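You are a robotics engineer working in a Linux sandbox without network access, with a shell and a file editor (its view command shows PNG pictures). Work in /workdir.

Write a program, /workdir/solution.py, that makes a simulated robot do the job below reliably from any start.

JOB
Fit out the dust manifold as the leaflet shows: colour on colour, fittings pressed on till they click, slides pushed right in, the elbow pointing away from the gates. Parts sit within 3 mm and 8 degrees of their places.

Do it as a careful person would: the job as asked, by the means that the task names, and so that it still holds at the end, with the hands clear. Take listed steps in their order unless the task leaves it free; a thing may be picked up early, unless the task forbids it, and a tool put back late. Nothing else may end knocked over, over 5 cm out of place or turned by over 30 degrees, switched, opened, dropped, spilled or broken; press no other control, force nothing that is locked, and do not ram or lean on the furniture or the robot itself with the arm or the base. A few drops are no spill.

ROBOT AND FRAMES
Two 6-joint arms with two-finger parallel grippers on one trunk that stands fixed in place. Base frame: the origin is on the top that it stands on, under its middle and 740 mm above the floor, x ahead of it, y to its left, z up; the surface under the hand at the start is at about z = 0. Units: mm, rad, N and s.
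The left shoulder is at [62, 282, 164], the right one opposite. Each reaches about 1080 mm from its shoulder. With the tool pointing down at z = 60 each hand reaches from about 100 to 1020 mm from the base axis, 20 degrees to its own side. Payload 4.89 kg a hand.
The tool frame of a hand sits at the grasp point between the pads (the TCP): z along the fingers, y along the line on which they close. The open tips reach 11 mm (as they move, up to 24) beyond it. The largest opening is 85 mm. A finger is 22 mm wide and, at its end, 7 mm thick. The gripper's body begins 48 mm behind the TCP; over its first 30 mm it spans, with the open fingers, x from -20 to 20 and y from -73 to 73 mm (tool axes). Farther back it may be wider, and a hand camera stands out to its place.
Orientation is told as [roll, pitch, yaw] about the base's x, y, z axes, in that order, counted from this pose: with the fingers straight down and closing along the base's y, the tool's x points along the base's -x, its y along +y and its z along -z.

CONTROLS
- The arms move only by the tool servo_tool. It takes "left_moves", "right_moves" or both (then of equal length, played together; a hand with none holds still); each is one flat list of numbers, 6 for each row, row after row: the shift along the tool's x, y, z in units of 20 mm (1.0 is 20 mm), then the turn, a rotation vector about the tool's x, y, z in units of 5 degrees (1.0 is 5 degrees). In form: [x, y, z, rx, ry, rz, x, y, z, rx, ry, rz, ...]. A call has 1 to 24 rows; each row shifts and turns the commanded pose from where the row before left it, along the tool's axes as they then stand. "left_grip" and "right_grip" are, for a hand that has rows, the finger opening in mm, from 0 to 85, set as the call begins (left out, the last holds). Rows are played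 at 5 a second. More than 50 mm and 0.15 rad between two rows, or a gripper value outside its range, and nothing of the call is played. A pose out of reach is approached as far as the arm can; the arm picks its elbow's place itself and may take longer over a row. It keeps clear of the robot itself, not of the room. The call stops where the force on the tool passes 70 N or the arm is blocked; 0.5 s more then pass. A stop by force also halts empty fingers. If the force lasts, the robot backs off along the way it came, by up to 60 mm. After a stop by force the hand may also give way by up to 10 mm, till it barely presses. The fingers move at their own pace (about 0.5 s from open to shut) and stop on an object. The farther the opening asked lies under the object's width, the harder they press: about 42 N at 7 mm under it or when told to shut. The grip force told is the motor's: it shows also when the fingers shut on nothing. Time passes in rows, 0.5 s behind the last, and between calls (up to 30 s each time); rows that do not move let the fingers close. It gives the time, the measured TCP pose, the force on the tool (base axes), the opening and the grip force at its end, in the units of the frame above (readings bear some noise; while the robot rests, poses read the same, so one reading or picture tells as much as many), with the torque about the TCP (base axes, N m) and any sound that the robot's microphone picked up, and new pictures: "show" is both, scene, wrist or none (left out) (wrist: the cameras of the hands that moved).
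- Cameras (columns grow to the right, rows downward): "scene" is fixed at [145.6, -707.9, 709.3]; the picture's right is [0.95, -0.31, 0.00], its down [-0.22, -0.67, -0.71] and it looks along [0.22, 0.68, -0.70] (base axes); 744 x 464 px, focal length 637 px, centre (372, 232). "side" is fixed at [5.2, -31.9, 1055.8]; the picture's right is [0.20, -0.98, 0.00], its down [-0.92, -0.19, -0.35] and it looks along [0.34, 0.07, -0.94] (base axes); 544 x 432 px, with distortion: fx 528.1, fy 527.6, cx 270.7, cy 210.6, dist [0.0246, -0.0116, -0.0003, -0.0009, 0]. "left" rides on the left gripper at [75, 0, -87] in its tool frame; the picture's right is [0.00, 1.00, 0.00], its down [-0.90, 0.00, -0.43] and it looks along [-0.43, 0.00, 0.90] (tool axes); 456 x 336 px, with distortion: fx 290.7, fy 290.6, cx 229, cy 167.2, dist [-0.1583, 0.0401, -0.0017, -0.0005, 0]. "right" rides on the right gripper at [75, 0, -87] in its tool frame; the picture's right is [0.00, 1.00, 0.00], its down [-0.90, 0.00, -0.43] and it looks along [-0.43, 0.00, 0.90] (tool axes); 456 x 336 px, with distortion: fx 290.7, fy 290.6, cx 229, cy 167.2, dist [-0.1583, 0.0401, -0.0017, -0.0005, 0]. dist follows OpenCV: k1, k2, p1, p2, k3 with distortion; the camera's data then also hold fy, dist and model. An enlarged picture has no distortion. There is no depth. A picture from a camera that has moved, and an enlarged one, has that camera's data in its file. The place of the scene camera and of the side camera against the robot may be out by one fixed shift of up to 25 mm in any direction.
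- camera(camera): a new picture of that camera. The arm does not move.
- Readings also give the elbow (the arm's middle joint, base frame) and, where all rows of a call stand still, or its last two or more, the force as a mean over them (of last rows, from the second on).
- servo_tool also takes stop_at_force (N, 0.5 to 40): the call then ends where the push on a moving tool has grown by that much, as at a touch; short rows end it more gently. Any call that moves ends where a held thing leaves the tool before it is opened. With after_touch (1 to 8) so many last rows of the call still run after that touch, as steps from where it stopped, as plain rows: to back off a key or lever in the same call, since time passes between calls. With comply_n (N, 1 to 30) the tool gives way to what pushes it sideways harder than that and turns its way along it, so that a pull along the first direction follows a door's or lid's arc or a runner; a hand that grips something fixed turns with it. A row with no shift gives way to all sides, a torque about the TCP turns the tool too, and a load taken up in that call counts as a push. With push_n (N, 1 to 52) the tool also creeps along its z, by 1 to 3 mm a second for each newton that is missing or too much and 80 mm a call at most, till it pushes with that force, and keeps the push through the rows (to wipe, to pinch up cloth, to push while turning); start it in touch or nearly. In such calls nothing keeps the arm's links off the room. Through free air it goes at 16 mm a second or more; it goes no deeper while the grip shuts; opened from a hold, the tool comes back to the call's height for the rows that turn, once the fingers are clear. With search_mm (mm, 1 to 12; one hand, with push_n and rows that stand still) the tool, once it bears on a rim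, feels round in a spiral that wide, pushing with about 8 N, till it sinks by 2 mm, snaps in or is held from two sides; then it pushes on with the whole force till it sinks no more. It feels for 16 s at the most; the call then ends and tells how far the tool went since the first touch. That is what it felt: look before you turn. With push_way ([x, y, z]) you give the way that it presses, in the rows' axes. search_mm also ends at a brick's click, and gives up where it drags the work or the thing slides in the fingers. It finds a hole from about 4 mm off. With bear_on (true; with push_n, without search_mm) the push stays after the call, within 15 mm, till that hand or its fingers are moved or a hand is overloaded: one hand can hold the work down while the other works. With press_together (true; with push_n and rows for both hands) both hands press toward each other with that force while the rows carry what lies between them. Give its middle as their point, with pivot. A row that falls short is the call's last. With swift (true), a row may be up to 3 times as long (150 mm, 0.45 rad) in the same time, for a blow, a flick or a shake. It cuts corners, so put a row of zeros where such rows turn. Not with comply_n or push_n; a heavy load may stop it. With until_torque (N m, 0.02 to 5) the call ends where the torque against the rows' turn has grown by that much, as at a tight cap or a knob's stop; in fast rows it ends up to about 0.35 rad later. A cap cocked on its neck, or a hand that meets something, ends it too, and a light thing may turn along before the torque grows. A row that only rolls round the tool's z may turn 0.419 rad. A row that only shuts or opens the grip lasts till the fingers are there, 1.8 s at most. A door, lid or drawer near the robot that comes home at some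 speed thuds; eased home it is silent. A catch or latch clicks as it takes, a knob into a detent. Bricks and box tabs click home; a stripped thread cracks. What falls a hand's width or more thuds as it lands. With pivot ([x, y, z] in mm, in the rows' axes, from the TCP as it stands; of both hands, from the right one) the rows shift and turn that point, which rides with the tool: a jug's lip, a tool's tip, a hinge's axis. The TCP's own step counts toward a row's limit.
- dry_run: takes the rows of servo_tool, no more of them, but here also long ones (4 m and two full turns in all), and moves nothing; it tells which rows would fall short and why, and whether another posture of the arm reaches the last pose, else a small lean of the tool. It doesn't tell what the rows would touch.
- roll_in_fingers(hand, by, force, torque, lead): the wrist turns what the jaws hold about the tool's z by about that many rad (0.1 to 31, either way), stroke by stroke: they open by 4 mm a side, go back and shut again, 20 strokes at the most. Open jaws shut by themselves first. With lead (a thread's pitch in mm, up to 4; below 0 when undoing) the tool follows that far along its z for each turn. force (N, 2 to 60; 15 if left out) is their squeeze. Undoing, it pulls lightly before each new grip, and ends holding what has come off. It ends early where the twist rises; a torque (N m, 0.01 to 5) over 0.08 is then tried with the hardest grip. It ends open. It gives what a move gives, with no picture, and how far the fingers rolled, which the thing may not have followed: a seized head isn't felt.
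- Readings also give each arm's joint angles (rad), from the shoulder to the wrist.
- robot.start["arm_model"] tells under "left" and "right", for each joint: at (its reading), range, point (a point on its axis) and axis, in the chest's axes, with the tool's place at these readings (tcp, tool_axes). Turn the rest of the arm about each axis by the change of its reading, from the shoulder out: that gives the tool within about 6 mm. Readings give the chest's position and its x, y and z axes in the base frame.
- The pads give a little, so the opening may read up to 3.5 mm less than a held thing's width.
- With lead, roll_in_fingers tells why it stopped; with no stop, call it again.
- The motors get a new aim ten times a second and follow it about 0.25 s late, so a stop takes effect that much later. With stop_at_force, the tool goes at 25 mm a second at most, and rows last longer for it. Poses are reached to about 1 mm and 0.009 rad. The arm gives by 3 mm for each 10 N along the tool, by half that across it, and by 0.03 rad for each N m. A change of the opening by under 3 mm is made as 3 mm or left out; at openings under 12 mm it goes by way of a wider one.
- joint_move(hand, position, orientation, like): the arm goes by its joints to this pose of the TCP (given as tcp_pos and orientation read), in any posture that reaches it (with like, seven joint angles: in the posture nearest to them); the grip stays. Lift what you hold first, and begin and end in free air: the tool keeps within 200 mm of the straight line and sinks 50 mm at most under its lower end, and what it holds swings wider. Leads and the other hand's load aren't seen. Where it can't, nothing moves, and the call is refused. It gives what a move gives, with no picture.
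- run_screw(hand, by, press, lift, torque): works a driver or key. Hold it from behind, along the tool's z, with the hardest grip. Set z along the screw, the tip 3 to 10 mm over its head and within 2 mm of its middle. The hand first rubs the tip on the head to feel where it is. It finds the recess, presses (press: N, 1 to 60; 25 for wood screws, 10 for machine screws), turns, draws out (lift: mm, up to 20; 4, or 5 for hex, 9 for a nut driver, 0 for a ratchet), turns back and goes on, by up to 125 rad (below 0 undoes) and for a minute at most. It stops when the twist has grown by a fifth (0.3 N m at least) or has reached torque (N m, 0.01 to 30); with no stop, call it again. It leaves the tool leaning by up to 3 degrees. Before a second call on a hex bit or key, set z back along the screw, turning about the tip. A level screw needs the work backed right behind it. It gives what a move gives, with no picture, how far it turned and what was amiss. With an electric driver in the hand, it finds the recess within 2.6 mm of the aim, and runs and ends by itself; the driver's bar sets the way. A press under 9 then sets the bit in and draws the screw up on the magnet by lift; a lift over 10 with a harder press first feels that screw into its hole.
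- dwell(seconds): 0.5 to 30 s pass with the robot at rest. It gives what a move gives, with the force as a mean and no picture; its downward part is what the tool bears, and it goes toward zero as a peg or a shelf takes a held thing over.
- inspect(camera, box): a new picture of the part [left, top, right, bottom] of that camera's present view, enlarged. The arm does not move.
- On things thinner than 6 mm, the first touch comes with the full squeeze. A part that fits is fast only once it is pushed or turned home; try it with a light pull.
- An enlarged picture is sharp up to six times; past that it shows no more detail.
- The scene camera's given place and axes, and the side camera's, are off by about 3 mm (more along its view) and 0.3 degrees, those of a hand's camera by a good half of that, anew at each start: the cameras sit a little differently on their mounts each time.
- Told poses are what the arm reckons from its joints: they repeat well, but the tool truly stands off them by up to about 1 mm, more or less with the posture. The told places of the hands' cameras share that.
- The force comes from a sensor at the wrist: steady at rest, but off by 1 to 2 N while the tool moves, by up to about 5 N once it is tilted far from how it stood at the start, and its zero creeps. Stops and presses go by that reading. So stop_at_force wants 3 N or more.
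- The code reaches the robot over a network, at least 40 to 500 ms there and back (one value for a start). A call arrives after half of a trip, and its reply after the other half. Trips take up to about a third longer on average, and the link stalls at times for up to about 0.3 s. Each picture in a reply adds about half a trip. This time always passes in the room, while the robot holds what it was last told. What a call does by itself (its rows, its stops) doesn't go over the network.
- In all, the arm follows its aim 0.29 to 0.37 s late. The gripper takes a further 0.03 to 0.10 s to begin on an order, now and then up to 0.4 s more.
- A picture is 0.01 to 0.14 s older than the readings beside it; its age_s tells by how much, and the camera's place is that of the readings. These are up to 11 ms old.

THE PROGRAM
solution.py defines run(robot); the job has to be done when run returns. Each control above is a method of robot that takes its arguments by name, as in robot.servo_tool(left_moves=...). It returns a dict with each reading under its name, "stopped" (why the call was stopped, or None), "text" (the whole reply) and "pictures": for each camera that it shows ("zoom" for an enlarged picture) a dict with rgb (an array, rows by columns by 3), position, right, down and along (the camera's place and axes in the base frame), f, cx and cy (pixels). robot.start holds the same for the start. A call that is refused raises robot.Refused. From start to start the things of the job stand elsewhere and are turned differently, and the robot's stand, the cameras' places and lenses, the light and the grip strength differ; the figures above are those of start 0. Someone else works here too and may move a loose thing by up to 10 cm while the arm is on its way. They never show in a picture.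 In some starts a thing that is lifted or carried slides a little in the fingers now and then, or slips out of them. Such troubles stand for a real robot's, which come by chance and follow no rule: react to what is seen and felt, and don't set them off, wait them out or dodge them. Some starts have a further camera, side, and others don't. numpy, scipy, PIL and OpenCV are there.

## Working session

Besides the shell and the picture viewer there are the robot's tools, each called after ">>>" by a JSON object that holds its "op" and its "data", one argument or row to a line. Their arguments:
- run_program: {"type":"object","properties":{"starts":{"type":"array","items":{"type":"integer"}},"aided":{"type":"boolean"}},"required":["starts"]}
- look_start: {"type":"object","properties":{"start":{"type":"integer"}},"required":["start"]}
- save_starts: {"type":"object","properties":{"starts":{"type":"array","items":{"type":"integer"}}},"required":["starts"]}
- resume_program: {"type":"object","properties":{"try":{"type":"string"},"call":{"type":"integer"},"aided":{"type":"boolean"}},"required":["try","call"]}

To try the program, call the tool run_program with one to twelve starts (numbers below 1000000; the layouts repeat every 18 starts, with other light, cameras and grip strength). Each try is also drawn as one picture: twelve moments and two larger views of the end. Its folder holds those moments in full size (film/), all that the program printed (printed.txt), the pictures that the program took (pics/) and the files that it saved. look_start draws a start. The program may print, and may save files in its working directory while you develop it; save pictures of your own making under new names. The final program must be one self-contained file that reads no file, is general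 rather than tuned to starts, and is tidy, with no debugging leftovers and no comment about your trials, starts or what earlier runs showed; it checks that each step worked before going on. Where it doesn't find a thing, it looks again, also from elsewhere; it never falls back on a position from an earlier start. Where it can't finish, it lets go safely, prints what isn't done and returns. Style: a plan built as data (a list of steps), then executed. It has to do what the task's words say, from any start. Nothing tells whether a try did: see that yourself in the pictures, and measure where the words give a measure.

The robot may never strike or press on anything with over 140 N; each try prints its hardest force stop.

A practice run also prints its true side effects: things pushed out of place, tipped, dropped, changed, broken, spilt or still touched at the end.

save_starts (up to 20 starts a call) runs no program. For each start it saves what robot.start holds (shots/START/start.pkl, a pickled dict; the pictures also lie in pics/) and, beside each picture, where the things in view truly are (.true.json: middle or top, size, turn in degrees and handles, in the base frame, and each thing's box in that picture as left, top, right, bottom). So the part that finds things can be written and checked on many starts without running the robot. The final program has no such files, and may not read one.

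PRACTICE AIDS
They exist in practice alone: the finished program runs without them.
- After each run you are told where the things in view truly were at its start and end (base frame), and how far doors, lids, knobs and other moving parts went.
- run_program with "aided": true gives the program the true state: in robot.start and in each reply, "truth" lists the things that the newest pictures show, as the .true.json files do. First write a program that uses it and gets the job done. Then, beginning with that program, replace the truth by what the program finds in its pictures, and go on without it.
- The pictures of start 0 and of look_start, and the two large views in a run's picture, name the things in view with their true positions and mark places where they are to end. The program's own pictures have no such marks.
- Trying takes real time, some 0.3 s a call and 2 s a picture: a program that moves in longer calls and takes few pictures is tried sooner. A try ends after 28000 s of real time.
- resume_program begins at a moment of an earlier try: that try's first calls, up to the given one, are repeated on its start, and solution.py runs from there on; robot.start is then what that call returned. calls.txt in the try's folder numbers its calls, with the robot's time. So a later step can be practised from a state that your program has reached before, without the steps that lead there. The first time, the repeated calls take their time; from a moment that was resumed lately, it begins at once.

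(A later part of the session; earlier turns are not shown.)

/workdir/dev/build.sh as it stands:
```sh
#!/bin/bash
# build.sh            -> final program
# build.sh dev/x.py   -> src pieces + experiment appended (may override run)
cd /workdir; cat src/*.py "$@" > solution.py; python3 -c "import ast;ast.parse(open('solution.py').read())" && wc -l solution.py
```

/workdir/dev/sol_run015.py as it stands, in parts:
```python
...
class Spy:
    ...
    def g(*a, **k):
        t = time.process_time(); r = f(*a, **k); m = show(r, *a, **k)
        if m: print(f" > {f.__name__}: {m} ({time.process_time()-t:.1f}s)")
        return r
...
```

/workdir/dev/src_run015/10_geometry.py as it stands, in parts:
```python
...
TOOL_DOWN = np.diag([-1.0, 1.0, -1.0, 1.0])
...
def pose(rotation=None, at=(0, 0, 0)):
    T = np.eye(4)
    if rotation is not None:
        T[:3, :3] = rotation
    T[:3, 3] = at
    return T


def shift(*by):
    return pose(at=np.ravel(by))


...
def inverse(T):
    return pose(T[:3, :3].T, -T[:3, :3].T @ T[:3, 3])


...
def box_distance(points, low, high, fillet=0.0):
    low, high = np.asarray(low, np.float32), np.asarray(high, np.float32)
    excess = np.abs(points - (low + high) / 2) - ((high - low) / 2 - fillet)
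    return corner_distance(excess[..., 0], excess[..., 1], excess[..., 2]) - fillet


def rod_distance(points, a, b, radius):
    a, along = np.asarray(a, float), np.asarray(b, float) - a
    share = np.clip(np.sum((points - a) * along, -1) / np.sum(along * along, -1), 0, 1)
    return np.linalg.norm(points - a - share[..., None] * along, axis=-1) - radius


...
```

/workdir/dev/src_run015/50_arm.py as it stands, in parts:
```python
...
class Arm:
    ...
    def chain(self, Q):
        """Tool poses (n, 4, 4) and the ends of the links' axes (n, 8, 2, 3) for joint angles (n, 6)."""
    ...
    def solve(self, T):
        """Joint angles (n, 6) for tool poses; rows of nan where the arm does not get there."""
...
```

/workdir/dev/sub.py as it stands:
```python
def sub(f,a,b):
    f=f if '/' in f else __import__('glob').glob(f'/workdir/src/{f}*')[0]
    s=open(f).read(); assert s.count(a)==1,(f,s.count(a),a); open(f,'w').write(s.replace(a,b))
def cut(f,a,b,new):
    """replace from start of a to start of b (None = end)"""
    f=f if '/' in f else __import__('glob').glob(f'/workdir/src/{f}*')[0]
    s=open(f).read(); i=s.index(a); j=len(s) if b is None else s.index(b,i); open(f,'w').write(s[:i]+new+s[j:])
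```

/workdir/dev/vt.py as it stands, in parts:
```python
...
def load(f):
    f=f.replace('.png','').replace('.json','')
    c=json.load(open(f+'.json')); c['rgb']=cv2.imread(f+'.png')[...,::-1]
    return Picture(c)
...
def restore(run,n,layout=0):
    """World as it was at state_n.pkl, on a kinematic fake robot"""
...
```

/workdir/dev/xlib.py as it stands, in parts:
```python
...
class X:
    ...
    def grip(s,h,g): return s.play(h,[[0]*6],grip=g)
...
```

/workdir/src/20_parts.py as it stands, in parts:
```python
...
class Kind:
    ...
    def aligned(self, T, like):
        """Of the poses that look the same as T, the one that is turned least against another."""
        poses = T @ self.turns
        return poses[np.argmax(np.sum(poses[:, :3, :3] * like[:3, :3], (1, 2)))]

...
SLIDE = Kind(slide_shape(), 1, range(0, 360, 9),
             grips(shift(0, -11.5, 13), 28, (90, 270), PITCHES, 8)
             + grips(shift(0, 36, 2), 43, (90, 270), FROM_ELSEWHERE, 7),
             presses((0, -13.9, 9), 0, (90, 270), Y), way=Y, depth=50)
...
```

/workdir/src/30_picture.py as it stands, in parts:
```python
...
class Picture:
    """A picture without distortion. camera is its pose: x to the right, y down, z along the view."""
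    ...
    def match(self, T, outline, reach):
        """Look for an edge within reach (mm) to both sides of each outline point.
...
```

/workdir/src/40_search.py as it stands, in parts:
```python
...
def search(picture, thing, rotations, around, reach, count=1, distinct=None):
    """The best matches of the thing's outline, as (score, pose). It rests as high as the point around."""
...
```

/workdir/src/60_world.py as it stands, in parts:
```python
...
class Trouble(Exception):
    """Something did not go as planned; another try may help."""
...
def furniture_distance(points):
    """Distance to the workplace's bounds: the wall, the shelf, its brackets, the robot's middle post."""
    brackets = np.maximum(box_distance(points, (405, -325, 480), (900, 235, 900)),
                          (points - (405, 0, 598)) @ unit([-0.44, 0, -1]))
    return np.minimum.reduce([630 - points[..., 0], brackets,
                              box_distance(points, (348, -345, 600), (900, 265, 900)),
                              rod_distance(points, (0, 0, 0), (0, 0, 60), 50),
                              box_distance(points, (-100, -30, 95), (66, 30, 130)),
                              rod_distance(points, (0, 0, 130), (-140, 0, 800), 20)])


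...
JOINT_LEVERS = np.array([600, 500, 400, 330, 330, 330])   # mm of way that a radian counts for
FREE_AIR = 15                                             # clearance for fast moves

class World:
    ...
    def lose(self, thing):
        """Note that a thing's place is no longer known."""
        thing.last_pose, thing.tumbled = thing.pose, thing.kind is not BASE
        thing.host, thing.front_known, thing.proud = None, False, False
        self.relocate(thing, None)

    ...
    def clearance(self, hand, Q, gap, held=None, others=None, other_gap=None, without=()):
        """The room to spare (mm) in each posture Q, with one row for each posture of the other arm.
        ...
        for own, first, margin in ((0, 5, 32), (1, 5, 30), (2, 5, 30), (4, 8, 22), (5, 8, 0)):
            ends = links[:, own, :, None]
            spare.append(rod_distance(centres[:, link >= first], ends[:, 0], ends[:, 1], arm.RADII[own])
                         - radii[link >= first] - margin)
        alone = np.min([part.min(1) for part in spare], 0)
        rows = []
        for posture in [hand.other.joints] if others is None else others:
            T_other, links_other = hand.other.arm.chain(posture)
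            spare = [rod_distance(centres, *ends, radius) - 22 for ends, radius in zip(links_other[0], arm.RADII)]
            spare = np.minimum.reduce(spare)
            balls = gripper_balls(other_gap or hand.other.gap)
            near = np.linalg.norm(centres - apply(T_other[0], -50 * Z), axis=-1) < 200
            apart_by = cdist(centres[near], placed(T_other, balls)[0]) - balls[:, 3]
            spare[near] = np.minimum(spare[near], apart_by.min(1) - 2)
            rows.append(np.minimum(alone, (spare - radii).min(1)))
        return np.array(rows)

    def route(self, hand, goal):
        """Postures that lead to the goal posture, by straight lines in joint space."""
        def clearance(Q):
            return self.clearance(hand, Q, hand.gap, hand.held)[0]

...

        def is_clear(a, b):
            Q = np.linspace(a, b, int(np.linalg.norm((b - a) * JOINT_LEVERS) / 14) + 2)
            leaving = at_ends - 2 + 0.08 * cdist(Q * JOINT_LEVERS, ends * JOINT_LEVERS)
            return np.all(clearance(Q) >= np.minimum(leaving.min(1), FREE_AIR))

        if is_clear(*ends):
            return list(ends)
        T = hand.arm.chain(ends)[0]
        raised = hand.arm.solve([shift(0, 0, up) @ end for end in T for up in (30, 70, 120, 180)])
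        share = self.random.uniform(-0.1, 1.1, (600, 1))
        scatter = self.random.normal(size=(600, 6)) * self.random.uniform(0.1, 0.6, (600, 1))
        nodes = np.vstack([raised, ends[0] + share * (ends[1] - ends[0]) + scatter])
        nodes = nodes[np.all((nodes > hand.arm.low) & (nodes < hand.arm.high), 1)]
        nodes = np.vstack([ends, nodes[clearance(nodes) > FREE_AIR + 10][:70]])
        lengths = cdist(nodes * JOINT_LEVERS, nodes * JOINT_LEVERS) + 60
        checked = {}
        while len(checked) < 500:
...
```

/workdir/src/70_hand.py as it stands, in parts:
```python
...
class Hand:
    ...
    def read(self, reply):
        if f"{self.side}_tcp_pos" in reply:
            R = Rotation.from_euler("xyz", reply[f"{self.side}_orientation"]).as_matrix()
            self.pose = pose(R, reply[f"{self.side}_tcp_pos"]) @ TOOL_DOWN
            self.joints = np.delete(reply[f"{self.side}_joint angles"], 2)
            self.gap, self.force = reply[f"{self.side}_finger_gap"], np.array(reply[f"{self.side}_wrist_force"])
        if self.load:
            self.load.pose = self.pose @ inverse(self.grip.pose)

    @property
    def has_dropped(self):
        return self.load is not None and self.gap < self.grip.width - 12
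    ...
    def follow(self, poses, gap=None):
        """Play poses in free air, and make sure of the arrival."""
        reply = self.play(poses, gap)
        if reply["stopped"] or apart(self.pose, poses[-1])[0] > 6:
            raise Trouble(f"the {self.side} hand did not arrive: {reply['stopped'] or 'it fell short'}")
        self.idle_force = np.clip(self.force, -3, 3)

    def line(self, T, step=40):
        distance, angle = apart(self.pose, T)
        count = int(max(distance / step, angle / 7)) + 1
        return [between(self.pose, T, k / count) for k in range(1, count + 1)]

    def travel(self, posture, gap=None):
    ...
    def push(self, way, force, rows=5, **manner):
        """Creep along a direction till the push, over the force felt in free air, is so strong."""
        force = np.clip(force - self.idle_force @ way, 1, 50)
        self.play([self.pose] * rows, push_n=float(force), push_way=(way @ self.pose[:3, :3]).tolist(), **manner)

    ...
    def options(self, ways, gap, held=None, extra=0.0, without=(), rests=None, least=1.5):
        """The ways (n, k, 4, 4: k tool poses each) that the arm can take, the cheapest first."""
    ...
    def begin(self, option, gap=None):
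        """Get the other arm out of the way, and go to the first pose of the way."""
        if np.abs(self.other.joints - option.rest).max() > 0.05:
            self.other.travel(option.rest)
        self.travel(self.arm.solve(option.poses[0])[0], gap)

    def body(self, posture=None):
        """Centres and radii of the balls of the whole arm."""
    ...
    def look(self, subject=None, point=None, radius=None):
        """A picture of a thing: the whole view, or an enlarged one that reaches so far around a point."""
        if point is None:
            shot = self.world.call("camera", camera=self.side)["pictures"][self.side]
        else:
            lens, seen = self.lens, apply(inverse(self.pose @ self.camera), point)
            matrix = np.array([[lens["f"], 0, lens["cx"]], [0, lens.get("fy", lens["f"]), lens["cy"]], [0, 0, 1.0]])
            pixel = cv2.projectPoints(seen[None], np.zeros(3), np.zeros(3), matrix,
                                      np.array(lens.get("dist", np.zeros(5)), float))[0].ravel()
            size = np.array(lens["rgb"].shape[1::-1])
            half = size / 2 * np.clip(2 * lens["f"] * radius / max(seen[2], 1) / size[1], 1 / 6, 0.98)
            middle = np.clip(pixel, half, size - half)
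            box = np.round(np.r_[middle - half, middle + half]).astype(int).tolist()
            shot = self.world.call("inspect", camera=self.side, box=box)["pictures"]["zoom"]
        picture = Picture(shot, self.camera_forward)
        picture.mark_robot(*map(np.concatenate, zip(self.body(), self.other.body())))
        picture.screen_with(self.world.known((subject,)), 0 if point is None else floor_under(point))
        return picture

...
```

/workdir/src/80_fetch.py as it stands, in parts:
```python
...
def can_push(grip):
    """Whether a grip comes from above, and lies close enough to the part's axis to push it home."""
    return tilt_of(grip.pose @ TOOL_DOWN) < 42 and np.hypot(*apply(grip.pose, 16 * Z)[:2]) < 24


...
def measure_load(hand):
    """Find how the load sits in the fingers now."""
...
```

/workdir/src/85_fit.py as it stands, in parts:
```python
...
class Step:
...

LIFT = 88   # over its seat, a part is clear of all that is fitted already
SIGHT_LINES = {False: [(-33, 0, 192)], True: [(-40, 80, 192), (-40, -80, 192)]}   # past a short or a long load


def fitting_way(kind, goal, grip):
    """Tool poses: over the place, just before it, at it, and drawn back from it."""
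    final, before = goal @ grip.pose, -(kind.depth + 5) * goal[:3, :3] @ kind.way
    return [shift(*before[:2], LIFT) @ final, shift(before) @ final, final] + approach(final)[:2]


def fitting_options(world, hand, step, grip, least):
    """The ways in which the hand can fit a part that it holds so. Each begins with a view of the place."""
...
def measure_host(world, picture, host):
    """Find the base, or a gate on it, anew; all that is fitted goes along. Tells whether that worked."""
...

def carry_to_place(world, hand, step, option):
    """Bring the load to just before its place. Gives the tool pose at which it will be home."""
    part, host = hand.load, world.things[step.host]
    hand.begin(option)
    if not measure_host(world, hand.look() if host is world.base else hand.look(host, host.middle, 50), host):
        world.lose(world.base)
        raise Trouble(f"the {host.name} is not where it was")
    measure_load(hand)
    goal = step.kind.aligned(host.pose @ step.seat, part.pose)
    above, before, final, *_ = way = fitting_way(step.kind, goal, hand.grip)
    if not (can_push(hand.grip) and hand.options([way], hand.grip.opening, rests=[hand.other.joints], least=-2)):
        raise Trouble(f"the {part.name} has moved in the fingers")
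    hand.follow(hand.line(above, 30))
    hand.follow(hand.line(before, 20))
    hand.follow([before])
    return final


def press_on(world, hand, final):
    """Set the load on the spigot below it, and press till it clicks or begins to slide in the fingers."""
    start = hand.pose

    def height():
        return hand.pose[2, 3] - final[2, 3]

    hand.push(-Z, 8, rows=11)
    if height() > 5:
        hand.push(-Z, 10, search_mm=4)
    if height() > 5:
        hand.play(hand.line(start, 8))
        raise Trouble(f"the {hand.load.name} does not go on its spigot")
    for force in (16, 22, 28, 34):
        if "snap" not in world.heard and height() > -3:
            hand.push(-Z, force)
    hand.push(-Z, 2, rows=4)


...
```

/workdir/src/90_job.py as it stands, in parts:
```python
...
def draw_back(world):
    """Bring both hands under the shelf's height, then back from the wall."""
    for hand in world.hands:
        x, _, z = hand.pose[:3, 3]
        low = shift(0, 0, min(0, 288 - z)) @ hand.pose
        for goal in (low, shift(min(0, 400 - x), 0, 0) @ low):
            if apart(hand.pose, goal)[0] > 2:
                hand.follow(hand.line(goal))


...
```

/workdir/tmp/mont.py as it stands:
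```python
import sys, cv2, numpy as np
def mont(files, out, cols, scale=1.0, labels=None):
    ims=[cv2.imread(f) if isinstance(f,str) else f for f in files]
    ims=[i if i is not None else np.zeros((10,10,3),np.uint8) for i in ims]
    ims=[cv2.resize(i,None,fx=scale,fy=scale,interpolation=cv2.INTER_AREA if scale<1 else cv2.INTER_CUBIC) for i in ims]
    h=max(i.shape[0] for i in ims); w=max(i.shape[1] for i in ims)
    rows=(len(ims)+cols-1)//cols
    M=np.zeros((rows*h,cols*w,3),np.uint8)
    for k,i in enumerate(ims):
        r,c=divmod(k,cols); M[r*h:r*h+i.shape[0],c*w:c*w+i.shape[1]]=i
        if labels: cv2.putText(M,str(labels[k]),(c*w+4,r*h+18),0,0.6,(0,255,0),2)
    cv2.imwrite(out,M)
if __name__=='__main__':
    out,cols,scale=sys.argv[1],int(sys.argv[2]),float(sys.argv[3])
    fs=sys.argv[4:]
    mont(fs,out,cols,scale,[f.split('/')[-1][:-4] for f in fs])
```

```bash
cd /workdir && export OMP_NUM_THREADS=1 OPENBLAS_NUM_THREADS=1 && python3 - <<'EOF'
exec(open('/workdir/dev/sub.py').read())
sub('60','box_distance(points, (-100, -30, 95), (66, 30, 130)),','box_distance(points, (-100, -27, 92), (75, 27, 111), fillet=6),')
sub('60','''            spare = [rod_distance(centres, *ends, radius) - 22 for ends, radius in zip(links_other[0], arm.RADII)]
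            spare = np.minimum.reduce(spare)
''','''            spare = np.minimum.reduce([rod_distance(centres, *ends, radius) - np.maximum(ARM_MARGINS[link], margin)
                                       for ends, radius, margin in zip(links_other[0], arm.RADII, ARM_MARGINS)])
''')
sub('60','''FREE_AIR = 15  ''','''ARM_MARGINS = np.array([22, 22, 48, 38] + [22] * 5)       # what each link keeps from the other arm
FREE_AIR = 15  ''')
cut('60','        T = hand.arm.chain(ends)[0]\n',None,'''        raised = hand.arm.solve([shift(0, 0, up) @ T for T in hand.arm.chain(ends)[0] for up in (30, 70, 120, 180)])
        folded = np.linspace(*ends, 7)
        folded[:, 1:5] = hand.rests[0][1:5]
        for count in (20, 70, 70, 70):
            share, width = self.random.uniform((-0.1, 0.1), (1.1, 0.6), (600, 2)).T[..., None]
            scattered = ends[0] + share * (ends[1] - ends[0]) + width * self.random.normal(size=(600, 6))
            nodes = np.vstack([raised, folded, scattered])
            nodes = nodes[np.all((nodes > hand.arm.low) & (nodes < hand.arm.high), 1)][:8 * count]
            path = shortest_path(np.vstack([ends, nodes[clearance(nodes) > FREE_AIR + 10][:count]]), is_clear)
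            if path:
                return path
        raise Trouble(f"no free way for the {hand.side} arm")


def shortest_path(nodes, is_clear):
    """The shortest chain of postures from the first to the second whose links are all clear, or None."""
    lengths, checked = cdist(nodes * JOINT_LEVERS, nodes * JOINT_LEVERS) + 60, {}
    while len(checked) < 300:
        before = dijkstra(lengths, indices=1, return_predecessors=True)[1]
        if before[0] < 0:
            break
        path = [0]
        while path[-1] != 1:
            path.append(before[path[-1]])
        for edge in zip(path, path[1:]):
            if edge not in checked:
                checked[edge] = is_clear(*nodes[list(edge)])
            if not checked[edge]:
                lengths[edge] = lengths[edge[::-1]] = np.inf
                break
        else:
            return list(nodes[path])
    return None
''')
sub('70','''        if np.abs(self.other.joints - option.rest).max() > 0.05:
            self.other.travel(option.rest)
''','''        if np.abs(self.other.joints - option.rest).max() > 0.05:
            if self.world.clearance(self.other, option.rest, self.other.gap).min() < FREE_AIR:
                self.travel(self.rests[0])
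            self.other.travel(option.rest)
''')
sub('70','''        if self.load:
            self.load.pose = self.pose @ inverse(self.grip.pose)

    @property
    def has_dropped''','''        self.carry_along()

    def carry_along(self):
        if self.load:
            self.load.pose = self.pose @ inverse(self.grip.pose)

    @property
    def has_dropped''')
sub('70','''        picture = Picture(shot, self.camera_forward)
''','''        picture = Picture(shot, self.camera_forward)
        self.pose = picture.camera @ shift(0, 0, -self.camera_forward) @ inverse(self.camera)   # now that it has settled
        self.carry_along()
''')
sub('90','''    for hand in world.hands:
        hand.travel(hand.rests[0])
''','''    for hand in sorted(world.hands, key=lambda hand: np.abs(hand.joints - hand.rests).max(1).min(), reverse=True):
        hand.travel(hand.rests[0])
''')
EOF
cat > dev/k5.py <<'EOF'
# replay all travels of logged runs offline: time and failures of route()
import sys; sys.path.insert(0,'dev')
from vt import *
P=lambda p,o:pose(Rotation.from_euler('xyz',o).as_matrix(),p)@TOOL_DOWN
tt=[];fails=0
for run in sys.argv[1:]:
    n0=sorted(int(f.split('_')[-1][:-4]) for f in glob.glob(f'runs/{run}/state_*.pkl'))
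    w,plan=restore(run,n0[0]); H={'left':w.left,'right':w.right}; lines=[m for m in (re.match(r'\s+#(\d+) t\S+ \{(left|right)_moves: (\d+)(.*?)\} -> \[(.*?)\] \[(.*?)\].* gap (\S+)',l) for l in open(f'runs/{run}/log.txt')) if m]
    for m,nx in zip(lines,lines[1:]):
        h=H[m[2]]; q=h.arm.solve(P(eval(m[5]),eval(m[6])))[0]
        if np.isnan(q).any() or (m[3]=='24' and not m[4]): continue
        if int(m[1])>n0[0] and not m[4] and np.abs(q-h.joints).max()>1:
            n=max(k for k in n0 if k<int(m[1])); st=pickle.load(open(f'runs/{run}/state_{n}.pkl','rb'))
            for name,t in w.things.items(): t.pose=st[name][0]
            t=time.process_time()
            try: r=w.route(h,q); L=sum(np.linalg.norm((a-b)*JOINT_LEVERS) for a,b in zip(r,r[1:]))/np.linalg.norm((q-h.joints)*JOINT_LEVERS)
            except Trouble: fails+=1; L=0; print('fail',run,m[1])
            tt.append((time.process_time()-t,L))
        h.joints=q; h.gap=float(m[7])
tt=np.array(tt); print(len(tt),fails,np.percentile(tt,[50,90,99,100],axis=0).round(2).T)
EOF
python3 dev/k5.py 017_start18 017_start20 017_start24 & python3 dev/k5.py 017_start27 017_start26 017_start23; wait
cat > dev/k6.py <<'EOF'
import sys; sys.path.insert(0,'dev')
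from vt import *
w,plan=restore('017_start25',247); step=plan[8]
print([(h.side,round(g.pitch),len(fitting_options(w,h,step,g,3))) for h in w.hands for g in SLIDE.grips if can_push(g)])
EOF
python3 dev/k6.py
```

```text
61 0 [[0.02 0.08 0.78 1.  ]
 [1.   1.05 1.19 1.3 ]]
61 0 [[0.02 0.75 2.41 2.64]
 [1.   1.1  1.28 1.32]]
[('left', 0, 0), ('left', 15, 0), ('left', 15, 2), ('left', 30, 0), ('left', 30, 1), ('left', 0, 0), ('left', 15, 0), ('left', 15, 0), ('left', 30, 0), ('left', 30, 0), ('right', 0, 0), ('right', 15, 0), ('right', 15, 2), ('right', 30, 0), ('right', 30, 1), ('right', 0, 0), ('right', 15, 1), ('right', 15, 0), ('right', 30, 1), ('right', 30, 0)]
```

```bash
cd /workdir && grep -n -m2 "does not go on" -B13 -A2 runs/017_start23/log.txt | cut -c1-330 | sed 's/push_way: \[[^]]*\]//' ; echo; grep -n -m1 "cannot make out" -B8 -A6 runs/017_start25/log.txt | cut -c1-200
```

```text
230-   #130 pic47 inspect {'camera': 'right', 'box': [58, 83, 401, 336]} 
231- > refit: red gate 0.85 [374.8 223.7  79.1] yaw -90.2 tilt 0.3 moved [-0.2 -0.6 -0.2] 0.1deg (0.0s)
232-   #131 t228.0 {right_moves: 10} -> [434.8, 12.0, 177.8] [0.0, 0.007, -1.321] F[-0.2, 0.3, 0.3] gap 56.0 
233-   #132 pic48 camera {'camera': 'right'} 
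234- > refit: base 0.83 [346.2  -5.8   0. ] yaw -165.5 tilt 0.0 moved [-0.4  0.3  0.2] 0.1deg (0.1s)
235-   #133 pic49 inspect {'camera': 'right', 'box': [57, 83, 399, 336]} 
236- > refit: red gate 0.86 [434.1  11.7 149.5] yaw -165.6 tilt 0.1 moved [-0.2 -0.1  0. ] 0.2deg (0.0s)
237-   #134 t229.6 {right_moves: 2} -> [424.6, 52.3, 178.1] [0.0, 0.006, -1.32] F[0.1, 0.0, 0.1] gap 56.0 
238-   #135 t231.0 {right_moves: 4} -> [425.3, 51.9, 107.4] [0.0, 0.014, -1.31] F[0.3, 0.2, -0.1] gap 56.0 
239-   #136 t231.9 {right_moves: 1} -> [425.2, 51.9, 107.1] [-0.001, 0.005, -1.319] F[0.1, 0.3, 0.2] gap 56.0 
240-   #137 t234.8 {right_moves: 11, push_n: 8.2, } -> [425.2, 52.0, 97.4] [-0.001, 0.003, -1.319] F[-1.5, -0.7, 7.7] gap 56.0 
241-   #138 t240.6 {right_moves: 5, push_n: 10.2, , search_mm: 4} -> [425.4, 49.4, 97.7] [0.009, 0.014, -1.317] F[0.1, -0.5, 1.1] gap 56.0 [the right tool went since the first touch: [0.2, -2.6, 0.5], stopped in row 5 (right hand): it sank and bears again, or is held from two sides; the commanded pose i
242-   #139 t241.7 {right_moves: 2} -> [425.3, 51.7, 107.2] [-0.003, 0.003, -1.318] F[-0.1, -1.6, 0.9] gap 56.0 
243:red gate: the red gate does not go on its spigot
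244-   #140 t243.8 {seconds: 1.5} -> [425.5, 52.0, 107.5] [-0.002, 0.005, -1.318] F[-0.2, -1.5, 0.6] gap 56.0 
245-   #141 t246.9 {right_moves: 6, stop_at_force: 15} -> [424.8, 53.1, 167.3] [-0.002, 0.007, -1.318] F[-0.3, -0.1, -0.5] gap 56.0 
--
247-   #142 pic50 inspect {'camera': 'right', 'box': [56, 83, 399, 336]} 
248- > refit: red gate 0.86 [424.4  52.9 133.4] yaw -165.6 tilt 0.8 moved [ 0.3  0.1 -5.6] 0.9deg (0.1s)
249-   #143 t248.0 {right_moves: 1} -> [434.8, 14.4, 183.8] [-0.003, -0.003, -1.318] F[-0.1, 0.8, -0.3] gap 56.0 
250-   #144 pic51 camera {'camera': 'right'} 
251- > refit: base 0.83 [346.9  -7.1  -0.3] yaw -165.9 tilt 0.0 moved [ 0.6 -1.4 -0.3] 0.4deg (0.1s)
252-   #145 pic52 inspect {'camera': 'right', 'box': [64, 94, 393, 336]} 
253- > refit: red gate 0.85 [434.3  14.1 149.5] yaw -165.5 tilt 0.1 moved [-0.1  0.3 -0.4] 0.1deg (0.0s)
254-   #146 t249.6 {right_moves: 2} -> [425.2, 50.4, 183.5] [-0.005, -0.009, -1.326] F[0.0, -0.3, 0.0] gap 56.0 
255-   #147 t251.1 {right_moves: 4} -> [426.1, 50.0, 113.8] [0.002, -0.003, -1.318] F[0.0, 0.1, 0.2] gap 56.0 
256-   #148 t251.9 {right_moves: 1} -> [426.2, 49.9, 112.3] [0.0, -0.003, -1.326] F[0.2, 0.2, 0.1] gap 56.0 
257-   #149 t254.8 {right_moves: 11, push_n: 8.1, } -> [426.0, 50.2, 102.9] [-0.002, -0.009, -1.327] F[-1.8, -0.7, 8.3] gap 56.0 
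258-   #150 t260.6 {right_moves: 5, push_n: 10.1, , search_mm: 4} -> [425.7, 47.1, 103.4] [0.005, 0.005, -1.326] F[0.0, -0.6, 1.8] gap 56.0 [the right tool went since the first touch: [-0.1, -2.9, 0.5], stopped in row 5 (right hand): it sank and bears again, or is held from two sides; the commanded pose
259-   #151 t261.7 {right_moves: 2} -> [425.9, 48.9, 110.6] [-0.007, -0.01, -1.328] F[0.2, -5.4, -1.5] gap 56.0 
260:red gate: the red gate does not go on its spigot
261-   #152 t263.7 {seconds: 1.5} -> [425.9, 48.9, 110.7] [-0.007, -0.01, -1.328] F[0.2, -5.3, -1.6] gap 56.0 
262-   #153 t266.8 {right_moves: 5, stop_at_force: 15} -> [425.5, 50.0, 172.1] [-0.005, -0.004, -1.327] F[-0.2, 0.0, -0.6] gap 56.0 

364- > plan_meeting: none (0.0s)
365- > choose_grasp: slide 3 left pitch 15 w 28 cost 1153 [ 0.  -6.6 31.1] yaw -90.0 tilt 165.0 (0.3s)
366-   #223 t368.9 {left_moves: 3, left_grip: 41.0} -> [286.1, -175.7, 82.4] [-0.217, 0.082, -0.749] F[-1.3, 0.6, -0.6] gap 40.8 
367-   #224 t371.3 {left_moves: 4, stop_at_force: 7} -> [278.2, -180.7, 43.3] [-0.22, 0.086, -0.757] F[-1.0, 0.7, -0.9] gap 40.8 
368-   #225 t372.5 {left_moves: 1, left_grip: 0.0} -> [278.1, -180.6, 43.3] [-0.218, 0.084, -0.757] F[-1.3, 0.6, -0.5] gap 28.0 
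369-   #226 t374.1 {left_moves: 4} -> [278.1, -180.7, 113.2] [-0.218, 0.086, -0.757] F[-1.2, 0.7, -1.5] gap 28.0 
370-   #227 pic66 inspect {'camera': 'left', 'box': [87, 128, 369, 336]} 
371- > refit: slide 3 0.47 [ 282.3 -194.7   84.4] yaw -133.2 tilt 17.8 moved [-0.2 -1.7 -0.3] 3.2deg (0.2s)
372:yellow gate's slide: cannot make out the slide 3 in the fingers
373-   #228 t376.6 {seconds: 1.5} -> [127.7, -807.7, 260.7] [-0.003, 0.002, -1.751] F[1.1, 0.7, 1.8] gap 57.6 
374-   #229 t379.8 {left_moves: 5, stop_at_force: 15} -> [277.8, -180.6, 173.0] [-0.22, 0.086, -0.757] F[-1.1, 0.5, -1.4] gap 28.0 
375-== STEP yellow gate's slide
376-   #230 pic67 inspect {'camera': 'left', 'box': [87, 128, 369, 336]} 
377- > refit: slide 3 0.59 [ 281.3 -193.8  145.5] yaw -132.0 tilt 16.8 moved [-0.9 -0.8  0.9] 1.0deg (0.2s)
378-   #231 t382.0 {left_moves: 4} -> [163.5, -43.3, 196.8] [0.017, 0.267, -0.974] F[-0.3, -0.7, -0.9] gap 28.0 
```

```bash
cd /workdir && cat > dev/p1.py <<'EOF'
import re,glob,sys,collections,numpy as np
out=collections.defaultdict(list)
for f in sorted(glob.glob(f'runs/{sys.argv[1]}*/log.txt')):
    L=[l for l in open(f)]; step=''
    for i,l in enumerate(L):
        if l.startswith('== STEP'): step=l.split()[-1]
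        if '_moves: 11, push_n' in l:
            z=lambda l:float(re.search(r'-> \[(.*?)\]',l)[1].split(',')[2]); z0=z(L[i-1])-17; seq=[]
            for m in L[i:]:
                if 'push_n' not in m: break
                F=[float(v) for v in re.search(r'F\[(.*?)\]',m)[1].split(',')]
                seq.append(f"{'s' if 'search' in m else ''}{z(m)-z0:.1f}{'*' if 'snap' in m else ''}")
                if m is l: seq[-1]+=f"({np.hypot(*F[:2]):.0f})"
            out[step].append(f.split('start')[1].split('/')[0]+':'+'>'.join(seq))
for k,v in out.items(): print(k,' '.join(v),'\n')
EOF
python3 dev/p1.py 017
```

```text
cap 18:0.6(2)>0.2>-0.8*>-0.8 18:1.3(1)>0.4*>0.5 20:0.8(2)>-0.3*>-0.2 20:1.6(5)>0.8*>0.8 21:0.5(2)>-0.5*>-0.5 21:1.2(2)>0.3*>0.3 23:1.9(3)>1.1*>1.1 23:-0.4*(3)>-0.5 24:1.8(2)>0.9*>0.9 24:1.0(3)>-0.2*>-0.1 25:0.8*(4)>0.8 25:2.0(2)>1.1*>1.1 26:2.3(1)>1.0*>1.0 26:0.1*(3)>0.2 27:2.3(1)>1.4*>1.4 27:1.3(1)>0.2*>0.2 

elbow 18:1.5(2)>1.4>-0.3*>-0.3 20:1.4(3)>1.3>-0.2*>-0.2 21:2.6(7)>2.3>0.2*>0.2 23:2.6(3)>2.1>1.2*>1.2 24:2.7(2)>2.5>1.2*>1.3 25:2.4(1)>1.1*>1.1 26:2.8(1)>2.5>0.2*>0.2 27:2.3(1)>1.2*>1.3 

gate 18:0.5(2)>0.3>-0.8*>-0.8 18:1.4(1)>0.4>-0.5*>-0.5 18:1.4(1)>1.1>0.2*>0.2 20:0.6(1)>0.5>-0.5*>-0.5 20:0.8(2)>0.6>-0.4*>-0.4 20:1.4(2)>1.2>0.1*>0.1 21:0.9(2)>0.8>-0.2*>-0.2 21:0.9(3)>0.8>0.0*>0.0 21:1.4(2)>1.3>0.5*>0.5 23:7.3(2)>s7.6 23:7.6(2)>s8.1 23:2.1(2)>2.0>0.9*>0.9 23:2.1(2)>2.0>1.2*>1.2 23:2.2(1)>2.0>0.9*>0.9 24:0.9(2)>0.7>-0.3*>-0.3 24:1.6(3)>1.4>0.3*>0.3 24:1.3(2)>1.2>0.1*>0.2 25:1.5(3)>1.4>0.5*>0.5 25:1.6(1)>1.5>0.4*>0.5 25:1.4(1)>1.3>0.5*>0.5 26:1.6(2)>1.5>0.4*>0.4 26:0.9(1)>0.8>-0.3*>-0.3 26:0.5(1)>0.3>-0.5*>-0.5 27:0.6(2)>0.5>-0.6*>-0.6 27:1.2(1)>1.1>0.3*>0.3 27:1.4(3)>1.2>0.3*>0.3 

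cuff 18:-0.1(2)>-0.3>-1.2*>-1.2 18:4.6(4)>0.2>-2.2*>-2.1 18:0.5(3)>0.4>-0.4>-4.9>-4.4 20:-0.3(3)>-0.4>-0.7>-3.7>-3.4 20:1.1(0)>0.9>0.0>-4.1>-3.7 20:1.5(4)>0.3>-1.1*>-1.1 21:-0.2(2)>-0.4>-0.7>-5.3>-4.9 21:0.6(4)>0.4>-0.4>-2.3*>-2.2 21:0.0(1)>-0.1>-0.3>-1.4*>-1.4 23:6.9(4)>s-0.9>-1.6>-2.5*>-2.5 23:6.7(3)>s0.5>0.4>0.3*>0.6 23:-0.3(2)>-0.5>-1.9>-6.3*>-6.2 24:0.8(2)>0.7>-0.1>-4.7*>-4.6 24:1.0(3)>0.8>0.2>-4.1*>-3.9 24:0.6(1)>0.4>-0.9*>-0.9 26:1.2(5)>0.1>-1.1*>-1.1 26:4.5(2)>-0.2>-1.8*>-1.7 26:0.5(5)>0.0>-1.4*>-1.3 27:-0.3(1)>-0.4>-0.6>-3.0*>-2.9 27:5.3(4)>s1.9>1.0>-0.9*>-0.8 27:-0.3(3)>-0.4>-0.5>-1.6*>-1.5 
```

```bash
cd /workdir && sed -n 212,229p runs/017_start23/log.txt | cut -c1-170; echo ...; sed -n 263,312p runs/017_start23/log.txt | cut -c1-170 | sed 's/push_way: \[[^]]*\]//' | grep -v "recognise: .*0\.[0-3]"
```

```text
 > refit: elbow 0.67 [358.4 -52.2  63. ] yaw -165.7 tilt 0.0 moved [-0.2  0.3  1.2] 0.1deg (0.3s)
 > check_place: elbow proud False [0. 0. 0.] (0.4s)
== STEP red gate
   #121 t214.0 {right_moves: 12} -> [352.0, 158.5, 174.6] [0.353, -0.266, 0.354] F[1.1, -0.1, 0.3] gap 57.5 
   #122 pic45 inspect {'camera': 'right', 'box': [135, 63, 317, 196]} 
 > recognise: red gate 0.84 [375.3 224.1   9. ] yaw -0.2 tilt 0.2 (0.6s)
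 > refit: red gate 0.84 [375.3 224.1   9. ] yaw -0.1 tilt 0.2 moved [-1.6 -0.4 -0.7] 0.1deg (0.0s)
 > choose_grasp: red gate right pitch 0 w 56 cost 727 [ 0.   0.  28.2] yaw -90.0 tilt 180.0 (0.1s)
   #123 t216.0 {right_moves: 1, right_grip: 69.0} -> [352.1, 158.2, 174.4] [0.354, -0.263, 0.353] F[1.1, 0.3, 0.2] gap 69.5 
   #124 t217.7 {right_moves: 5} -> [375.5, 223.1, 101.7] [-0.002, -0.003, -0.002] F[0.3, -0.1, 0.4] gap 69.5 
   #125 pic46 inspect {'camera': 'right', 'box': [98, 66, 364, 262]} 
 > recognise: red gate 0.88 [375.1 224.1   9.5] yaw -0.1 tilt 0.2 (0.5s)
 > refit: red gate 0.88 [375.1 224.1   9.5] yaw -90.1 tilt 0.1 moved [-0.2 -0.   0.5] 0.2deg (0.0s)
 > choose_grasp: red gate right pitch 0 w 56 cost 356 [ 0.   0.  28.2] yaw -90.0 tilt 180.0 (0.1s)
   #126 t219.6 {right_moves: 2, right_grip: 69.0} -> [375.2, 224.1, 78.0] [0.002, -0.005, -0.002] F[0.0, 0.3, 0.7] gap 69.5 
   #127 t221.9 {right_moves: 5, stop_at_force: 7} -> [374.6, 224.5, 37.6] [0.002, 0.003, -0.002] F[0.0, -0.1, 0.6] gap 69.5 
   #128 t223.7 {right_moves: 1, right_grip: 0.0} -> [374.7, 224.4, 37.6] [0.002, 0.005, -0.002] F[0.1, -0.2, 0.3] gap 56.0 
   #129 t225.1 {right_moves: 4} -> [374.6, 224.2, 107.4] [0.003, 0.003, -0.002] F[-0.4, 0.3, -0.4] gap 56.0 
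...
   #154 t269.4 {right_moves: 5} -> [460.4, -120.0, 145.3] [0.005, -0.002, -1.567] F[-0.2, 0.7, 0.1] gap 56.0 
   #155 t270.7 {right_moves: 3} -> [460.3, -119.3, 96.3] [-0.004, -0.003, -1.576] F[-0.1, 0.3, 0.3] gap 56.0 
   #156 t274.6 {right_moves: 18, stop_at_force: 4} -> [460.9, -119.9, 40.1] [-0.002, -0.003, -1.567] F[0.2, 0.4, 1.0] gap 56.0 ["stopped in row 17 (right hand): the force
   #157 t275.6 {right_moves: 1, right_grip: 69.0} -> [460.9, -119.9, 40.1] [-0.004, -0.003, -1.565] F[0.2, 0.1, 0.3] gap 68.8 
   #158 t277.1 {right_moves: 4} -> [460.7, -119.8, 104.9] [-0.002, -0.003, -1.567] F[0.1, 0.4, -0.4] gap 68.8 
== STEP red gate
   #159 t278.7 {right_moves: 3} -> [454.4, -151.8, 220.4] [0.003, 0.264, -1.747] F[0.9, 1.0, -0.3] gap 68.8 
   #160 pic53 camera {'camera': 'right'} 
   #161 pic54 inspect {'camera': 'right', 'box': [147, 70, 312, 191]} 
   #162 t284.2 {right_moves: 9} -> [424.5, -90.4, 172.9] [-0.007, -0.262, -0.697] F[-0.3, 0.0, 1.4] gap 68.8 
   #163 pic55 inspect {'camera': 'right', 'box': [139, 62, 322, 196]} 
 > refit: red gate 0.81 [ 461.3 -120.5    0.2] yaw 0.2 tilt 0.2 moved [ 1.  -0.4  0. ] 1.1deg (0.0s)
 > choose_grasp: red gate right pitch 0 w 56 cost 634 [ 0.   0.  28.2] yaw -90.0 tilt 180.0 (0.1s)
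   #164 t287.2 {right_moves: 7} -> [461.4, -120.3, 93.3] [0.002, 0.005, -1.565] F[0.1, 0.1, 1.1] gap 68.8 
   #165 pic56 inspect {'camera': 'right', 'box': [96, 68, 361, 263]} 
 > refit: red gate 0.87 [ 460.6 -120.2    0.4] yaw -179.8 tilt 0.1 moved [-0.7  0.3  0.1] 0.2deg (0.0s)
 > choose_grasp: red gate right pitch 0 w 56 cost 356 [ 0.   0.  28.2] yaw -90.0 tilt 180.0 (0.1s)
   #166 t289.2 {right_moves: 2, right_grip: 69.0} -> [460.4, -120.4, 68.6] [0.003, -0.005, -1.564] F[0.1, 0.0, 0.5] gap 68.8 
   #167 t291.4 {right_moves: 5, stop_at_force: 7} -> [460.6, -119.6, 28.5] [0.002, 0.003, -1.573] F[0.1, 0.1, 0.8] gap 68.8 
   #168 t293.1 {right_moves: 1, right_grip: 0.0} -> [460.6, -119.7, 28.6] [0.002, 0.003, -1.573] F[0.4, -0.1, 0.8] gap 56.0 
   #169 t294.6 {right_moves: 4} -> [459.6, -119.8, 98.8] [0.002, 0.003, -1.573] F[0.6, 0.1, -0.3] gap 56.0 
   #170 pic57 inspect {'camera': 'right', 'box': [58, 84, 401, 336]} 
 > refit: red gate 0.85 [ 459.5 -120.6   70.3] yaw 179.7 tilt 0.2 moved [-0.2 -0.3 -0.3] 0.6deg (0.0s)
   #171 t296.8 {right_moves: 5} -> [435.5, 11.0, 177.5] [0.002, 0.004, -1.321] F[0.2, -0.1, -0.1] gap 56.0 
   #172 pic58 camera {'camera': 'right'} 
 > refit: base 0.84 [346.6  -8.4  -0.2] yaw -166.3 tilt 0.0 moved [-0.3 -1.2  0.1] 0.4deg (0.1s)
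   #173 pic59 inspect {'camera': 'right', 'box': [58, 84, 400, 336]} 
 > refit: red gate 0.86 [435.2  10.2 149.3] yaw -166.1 tilt 0.1 moved [-0.3 -0.   0.3] 0.2deg (0.0s)
   #174 t298.3 {right_moves: 2} -> [425.2, 48.5, 178.2] [0.002, 0.004, -1.323] F[0.2, 0.0, 0.3] gap 56.0 
   #175 t299.8 {right_moves: 4} -> [426.5, 48.6, 108.1] [0.009, 0.01, -1.323] F[0.4, 0.3, 0.4] gap 56.0 
   #176 t300.7 {right_moves: 1} -> [425.2, 48.9, 106.6] [-0.001, 0.004, -1.323] F[0.4, 0.1, 0.0] gap 56.0 
   #177 t303.5 {right_moves: 11, push_n: 8.0, } -> [425.9, 49.1, 91.7] [0.0, 0.004, -1.323] F[-1.9, -1.3, 8.1] gap 56.0 
   #178 t305.2 {right_moves: 5, push_n: 16.0, } -> [426.0, 49.2, 91.6] [0.0, 0.004, -1.323] F[-3.3, -2.6, 14.9] gap 56.0 
   #179 t306.9 {right_moves: 5, push_n: 22.0, } -> [425.6, 48.7, 90.5] [0.0, 0.004, -1.323] F[-4.4, -3.7, 20.1] gap 56.0 [heard: snap]
   #180 t308.4 {right_moves: 4, push_n: 2.0, } -> [425.6, 48.7, 90.5] [0.0, 0.004, -1.323] F[-0.4, 0.5, 0.9] gap 56.0 
   #181 t309.4 {right_moves: 1, right_grip: 69.0} -> [425.4, 48.7, 89.2] [0.0, 0.004, -1.323] F[0.2, 0.4, 0.8] gap 69.5 
   #182 t310.9 {right_moves: 4} -> [425.7, 48.8, 154.3] [0.002, 0.003, -1.323] F[-0.2, 0.5, -0.3] gap 69.5 
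   #183 pic60 inspect {'camera': 'right', 'box': [90, 64, 367, 268]} 
 > refit: red gate 0.86 [425.5  48.   62.2] yaw -166.0 tilt 0.0 moved [-0.  -0.   0.4] 0.2deg (0.0s)
 > check_place: red gate proud False [0. 0. 0.] (0.2s)
== STEP yellow gate
   #184 t313.9 {right_moves: 9} -> [432.2, 144.3, 170.9] [0.349, -0.26, -0.351] F[0.5, 0.9, 0.9] gap 69.5 
   #185 pic61 inspect {'camera': 'right', 'box': [138, 62, 320, 196]} 
 > refit: yellow gate 0.81 [487.6 181.1   7.4] yaw 50.2 tilt 11.6 moved [-3.4 -2.8 -0.1] 0.2deg (0.1s)
   #186 t318.5 {right_moves: 14} -> [492.5, 182.4, 187.1] [0.005, -0.001, -2.098] F[0.0, 0.1, 0.3] gap 69.5 
```

```bash
cd /workdir && python3 - <<'EOF'
exec(open('/workdir/dev/sub.py').read())
cut('85','def carry_to_place','def press_on','''def measured_way(world, hand, step):
    """Measure the load, and give the way to its place for how it now sits in the fingers."""
    measure_load(hand)
    goal = step.kind.aligned(world.things[step.host].pose @ step.seat, hand.load.pose)
    way = fitting_way(step.kind, goal, hand.grip)
    if not (can_push(hand.grip) and hand.options([way], hand.grip.opening, rests=[hand.other.joints], least=-2)):
        raise Trouble(f"the {hand.load.name} has moved in the fingers")
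    return way[:3]


def carry_to_place(world, hand, step, option):
    """Bring the load to just before its place. Gives the tool pose at which it will be home."""
    host = world.things[step.host]
    hand.begin(option)
    if not measure_host(world, hand.look() if host is world.base else hand.look(host, host.middle, 50), host):
        world.lose(world.base)
        raise Trouble(f"the {host.name} is not where it was")
    above, before, _ = measured_way(world, hand, step)
    hand.follow(hand.line(above, 30))
    hand.follow(hand.line(shift(0, 0, 8) @ before, 20))
    _, before, final = measured_way(world, hand, step)
    for _ in range(2):
        hand.follow(hand.line(before, 10))
    return final


''')
sub('85','''    if height() > 5:
        hand.push(-Z, 10, search_mm=4)
    if height() > 5:
''','''    if height() > ON_RIM:
        hand.push(-Z, 10, search_mm=4)
    if height() > ON_RIM:
''')
sub('85','''LIFT = 88   # over its seat, a part is clear of all that is fitted already
''','''LIFT = 88      # over its seat, a part is clear of all that is fitted already
ON_RIM = 8.5   # a part that stops higher than this over its seat has missed the spigot
''')
EOF
dev/build.sh dev/log.py
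```

```text
1965 solution.py
```

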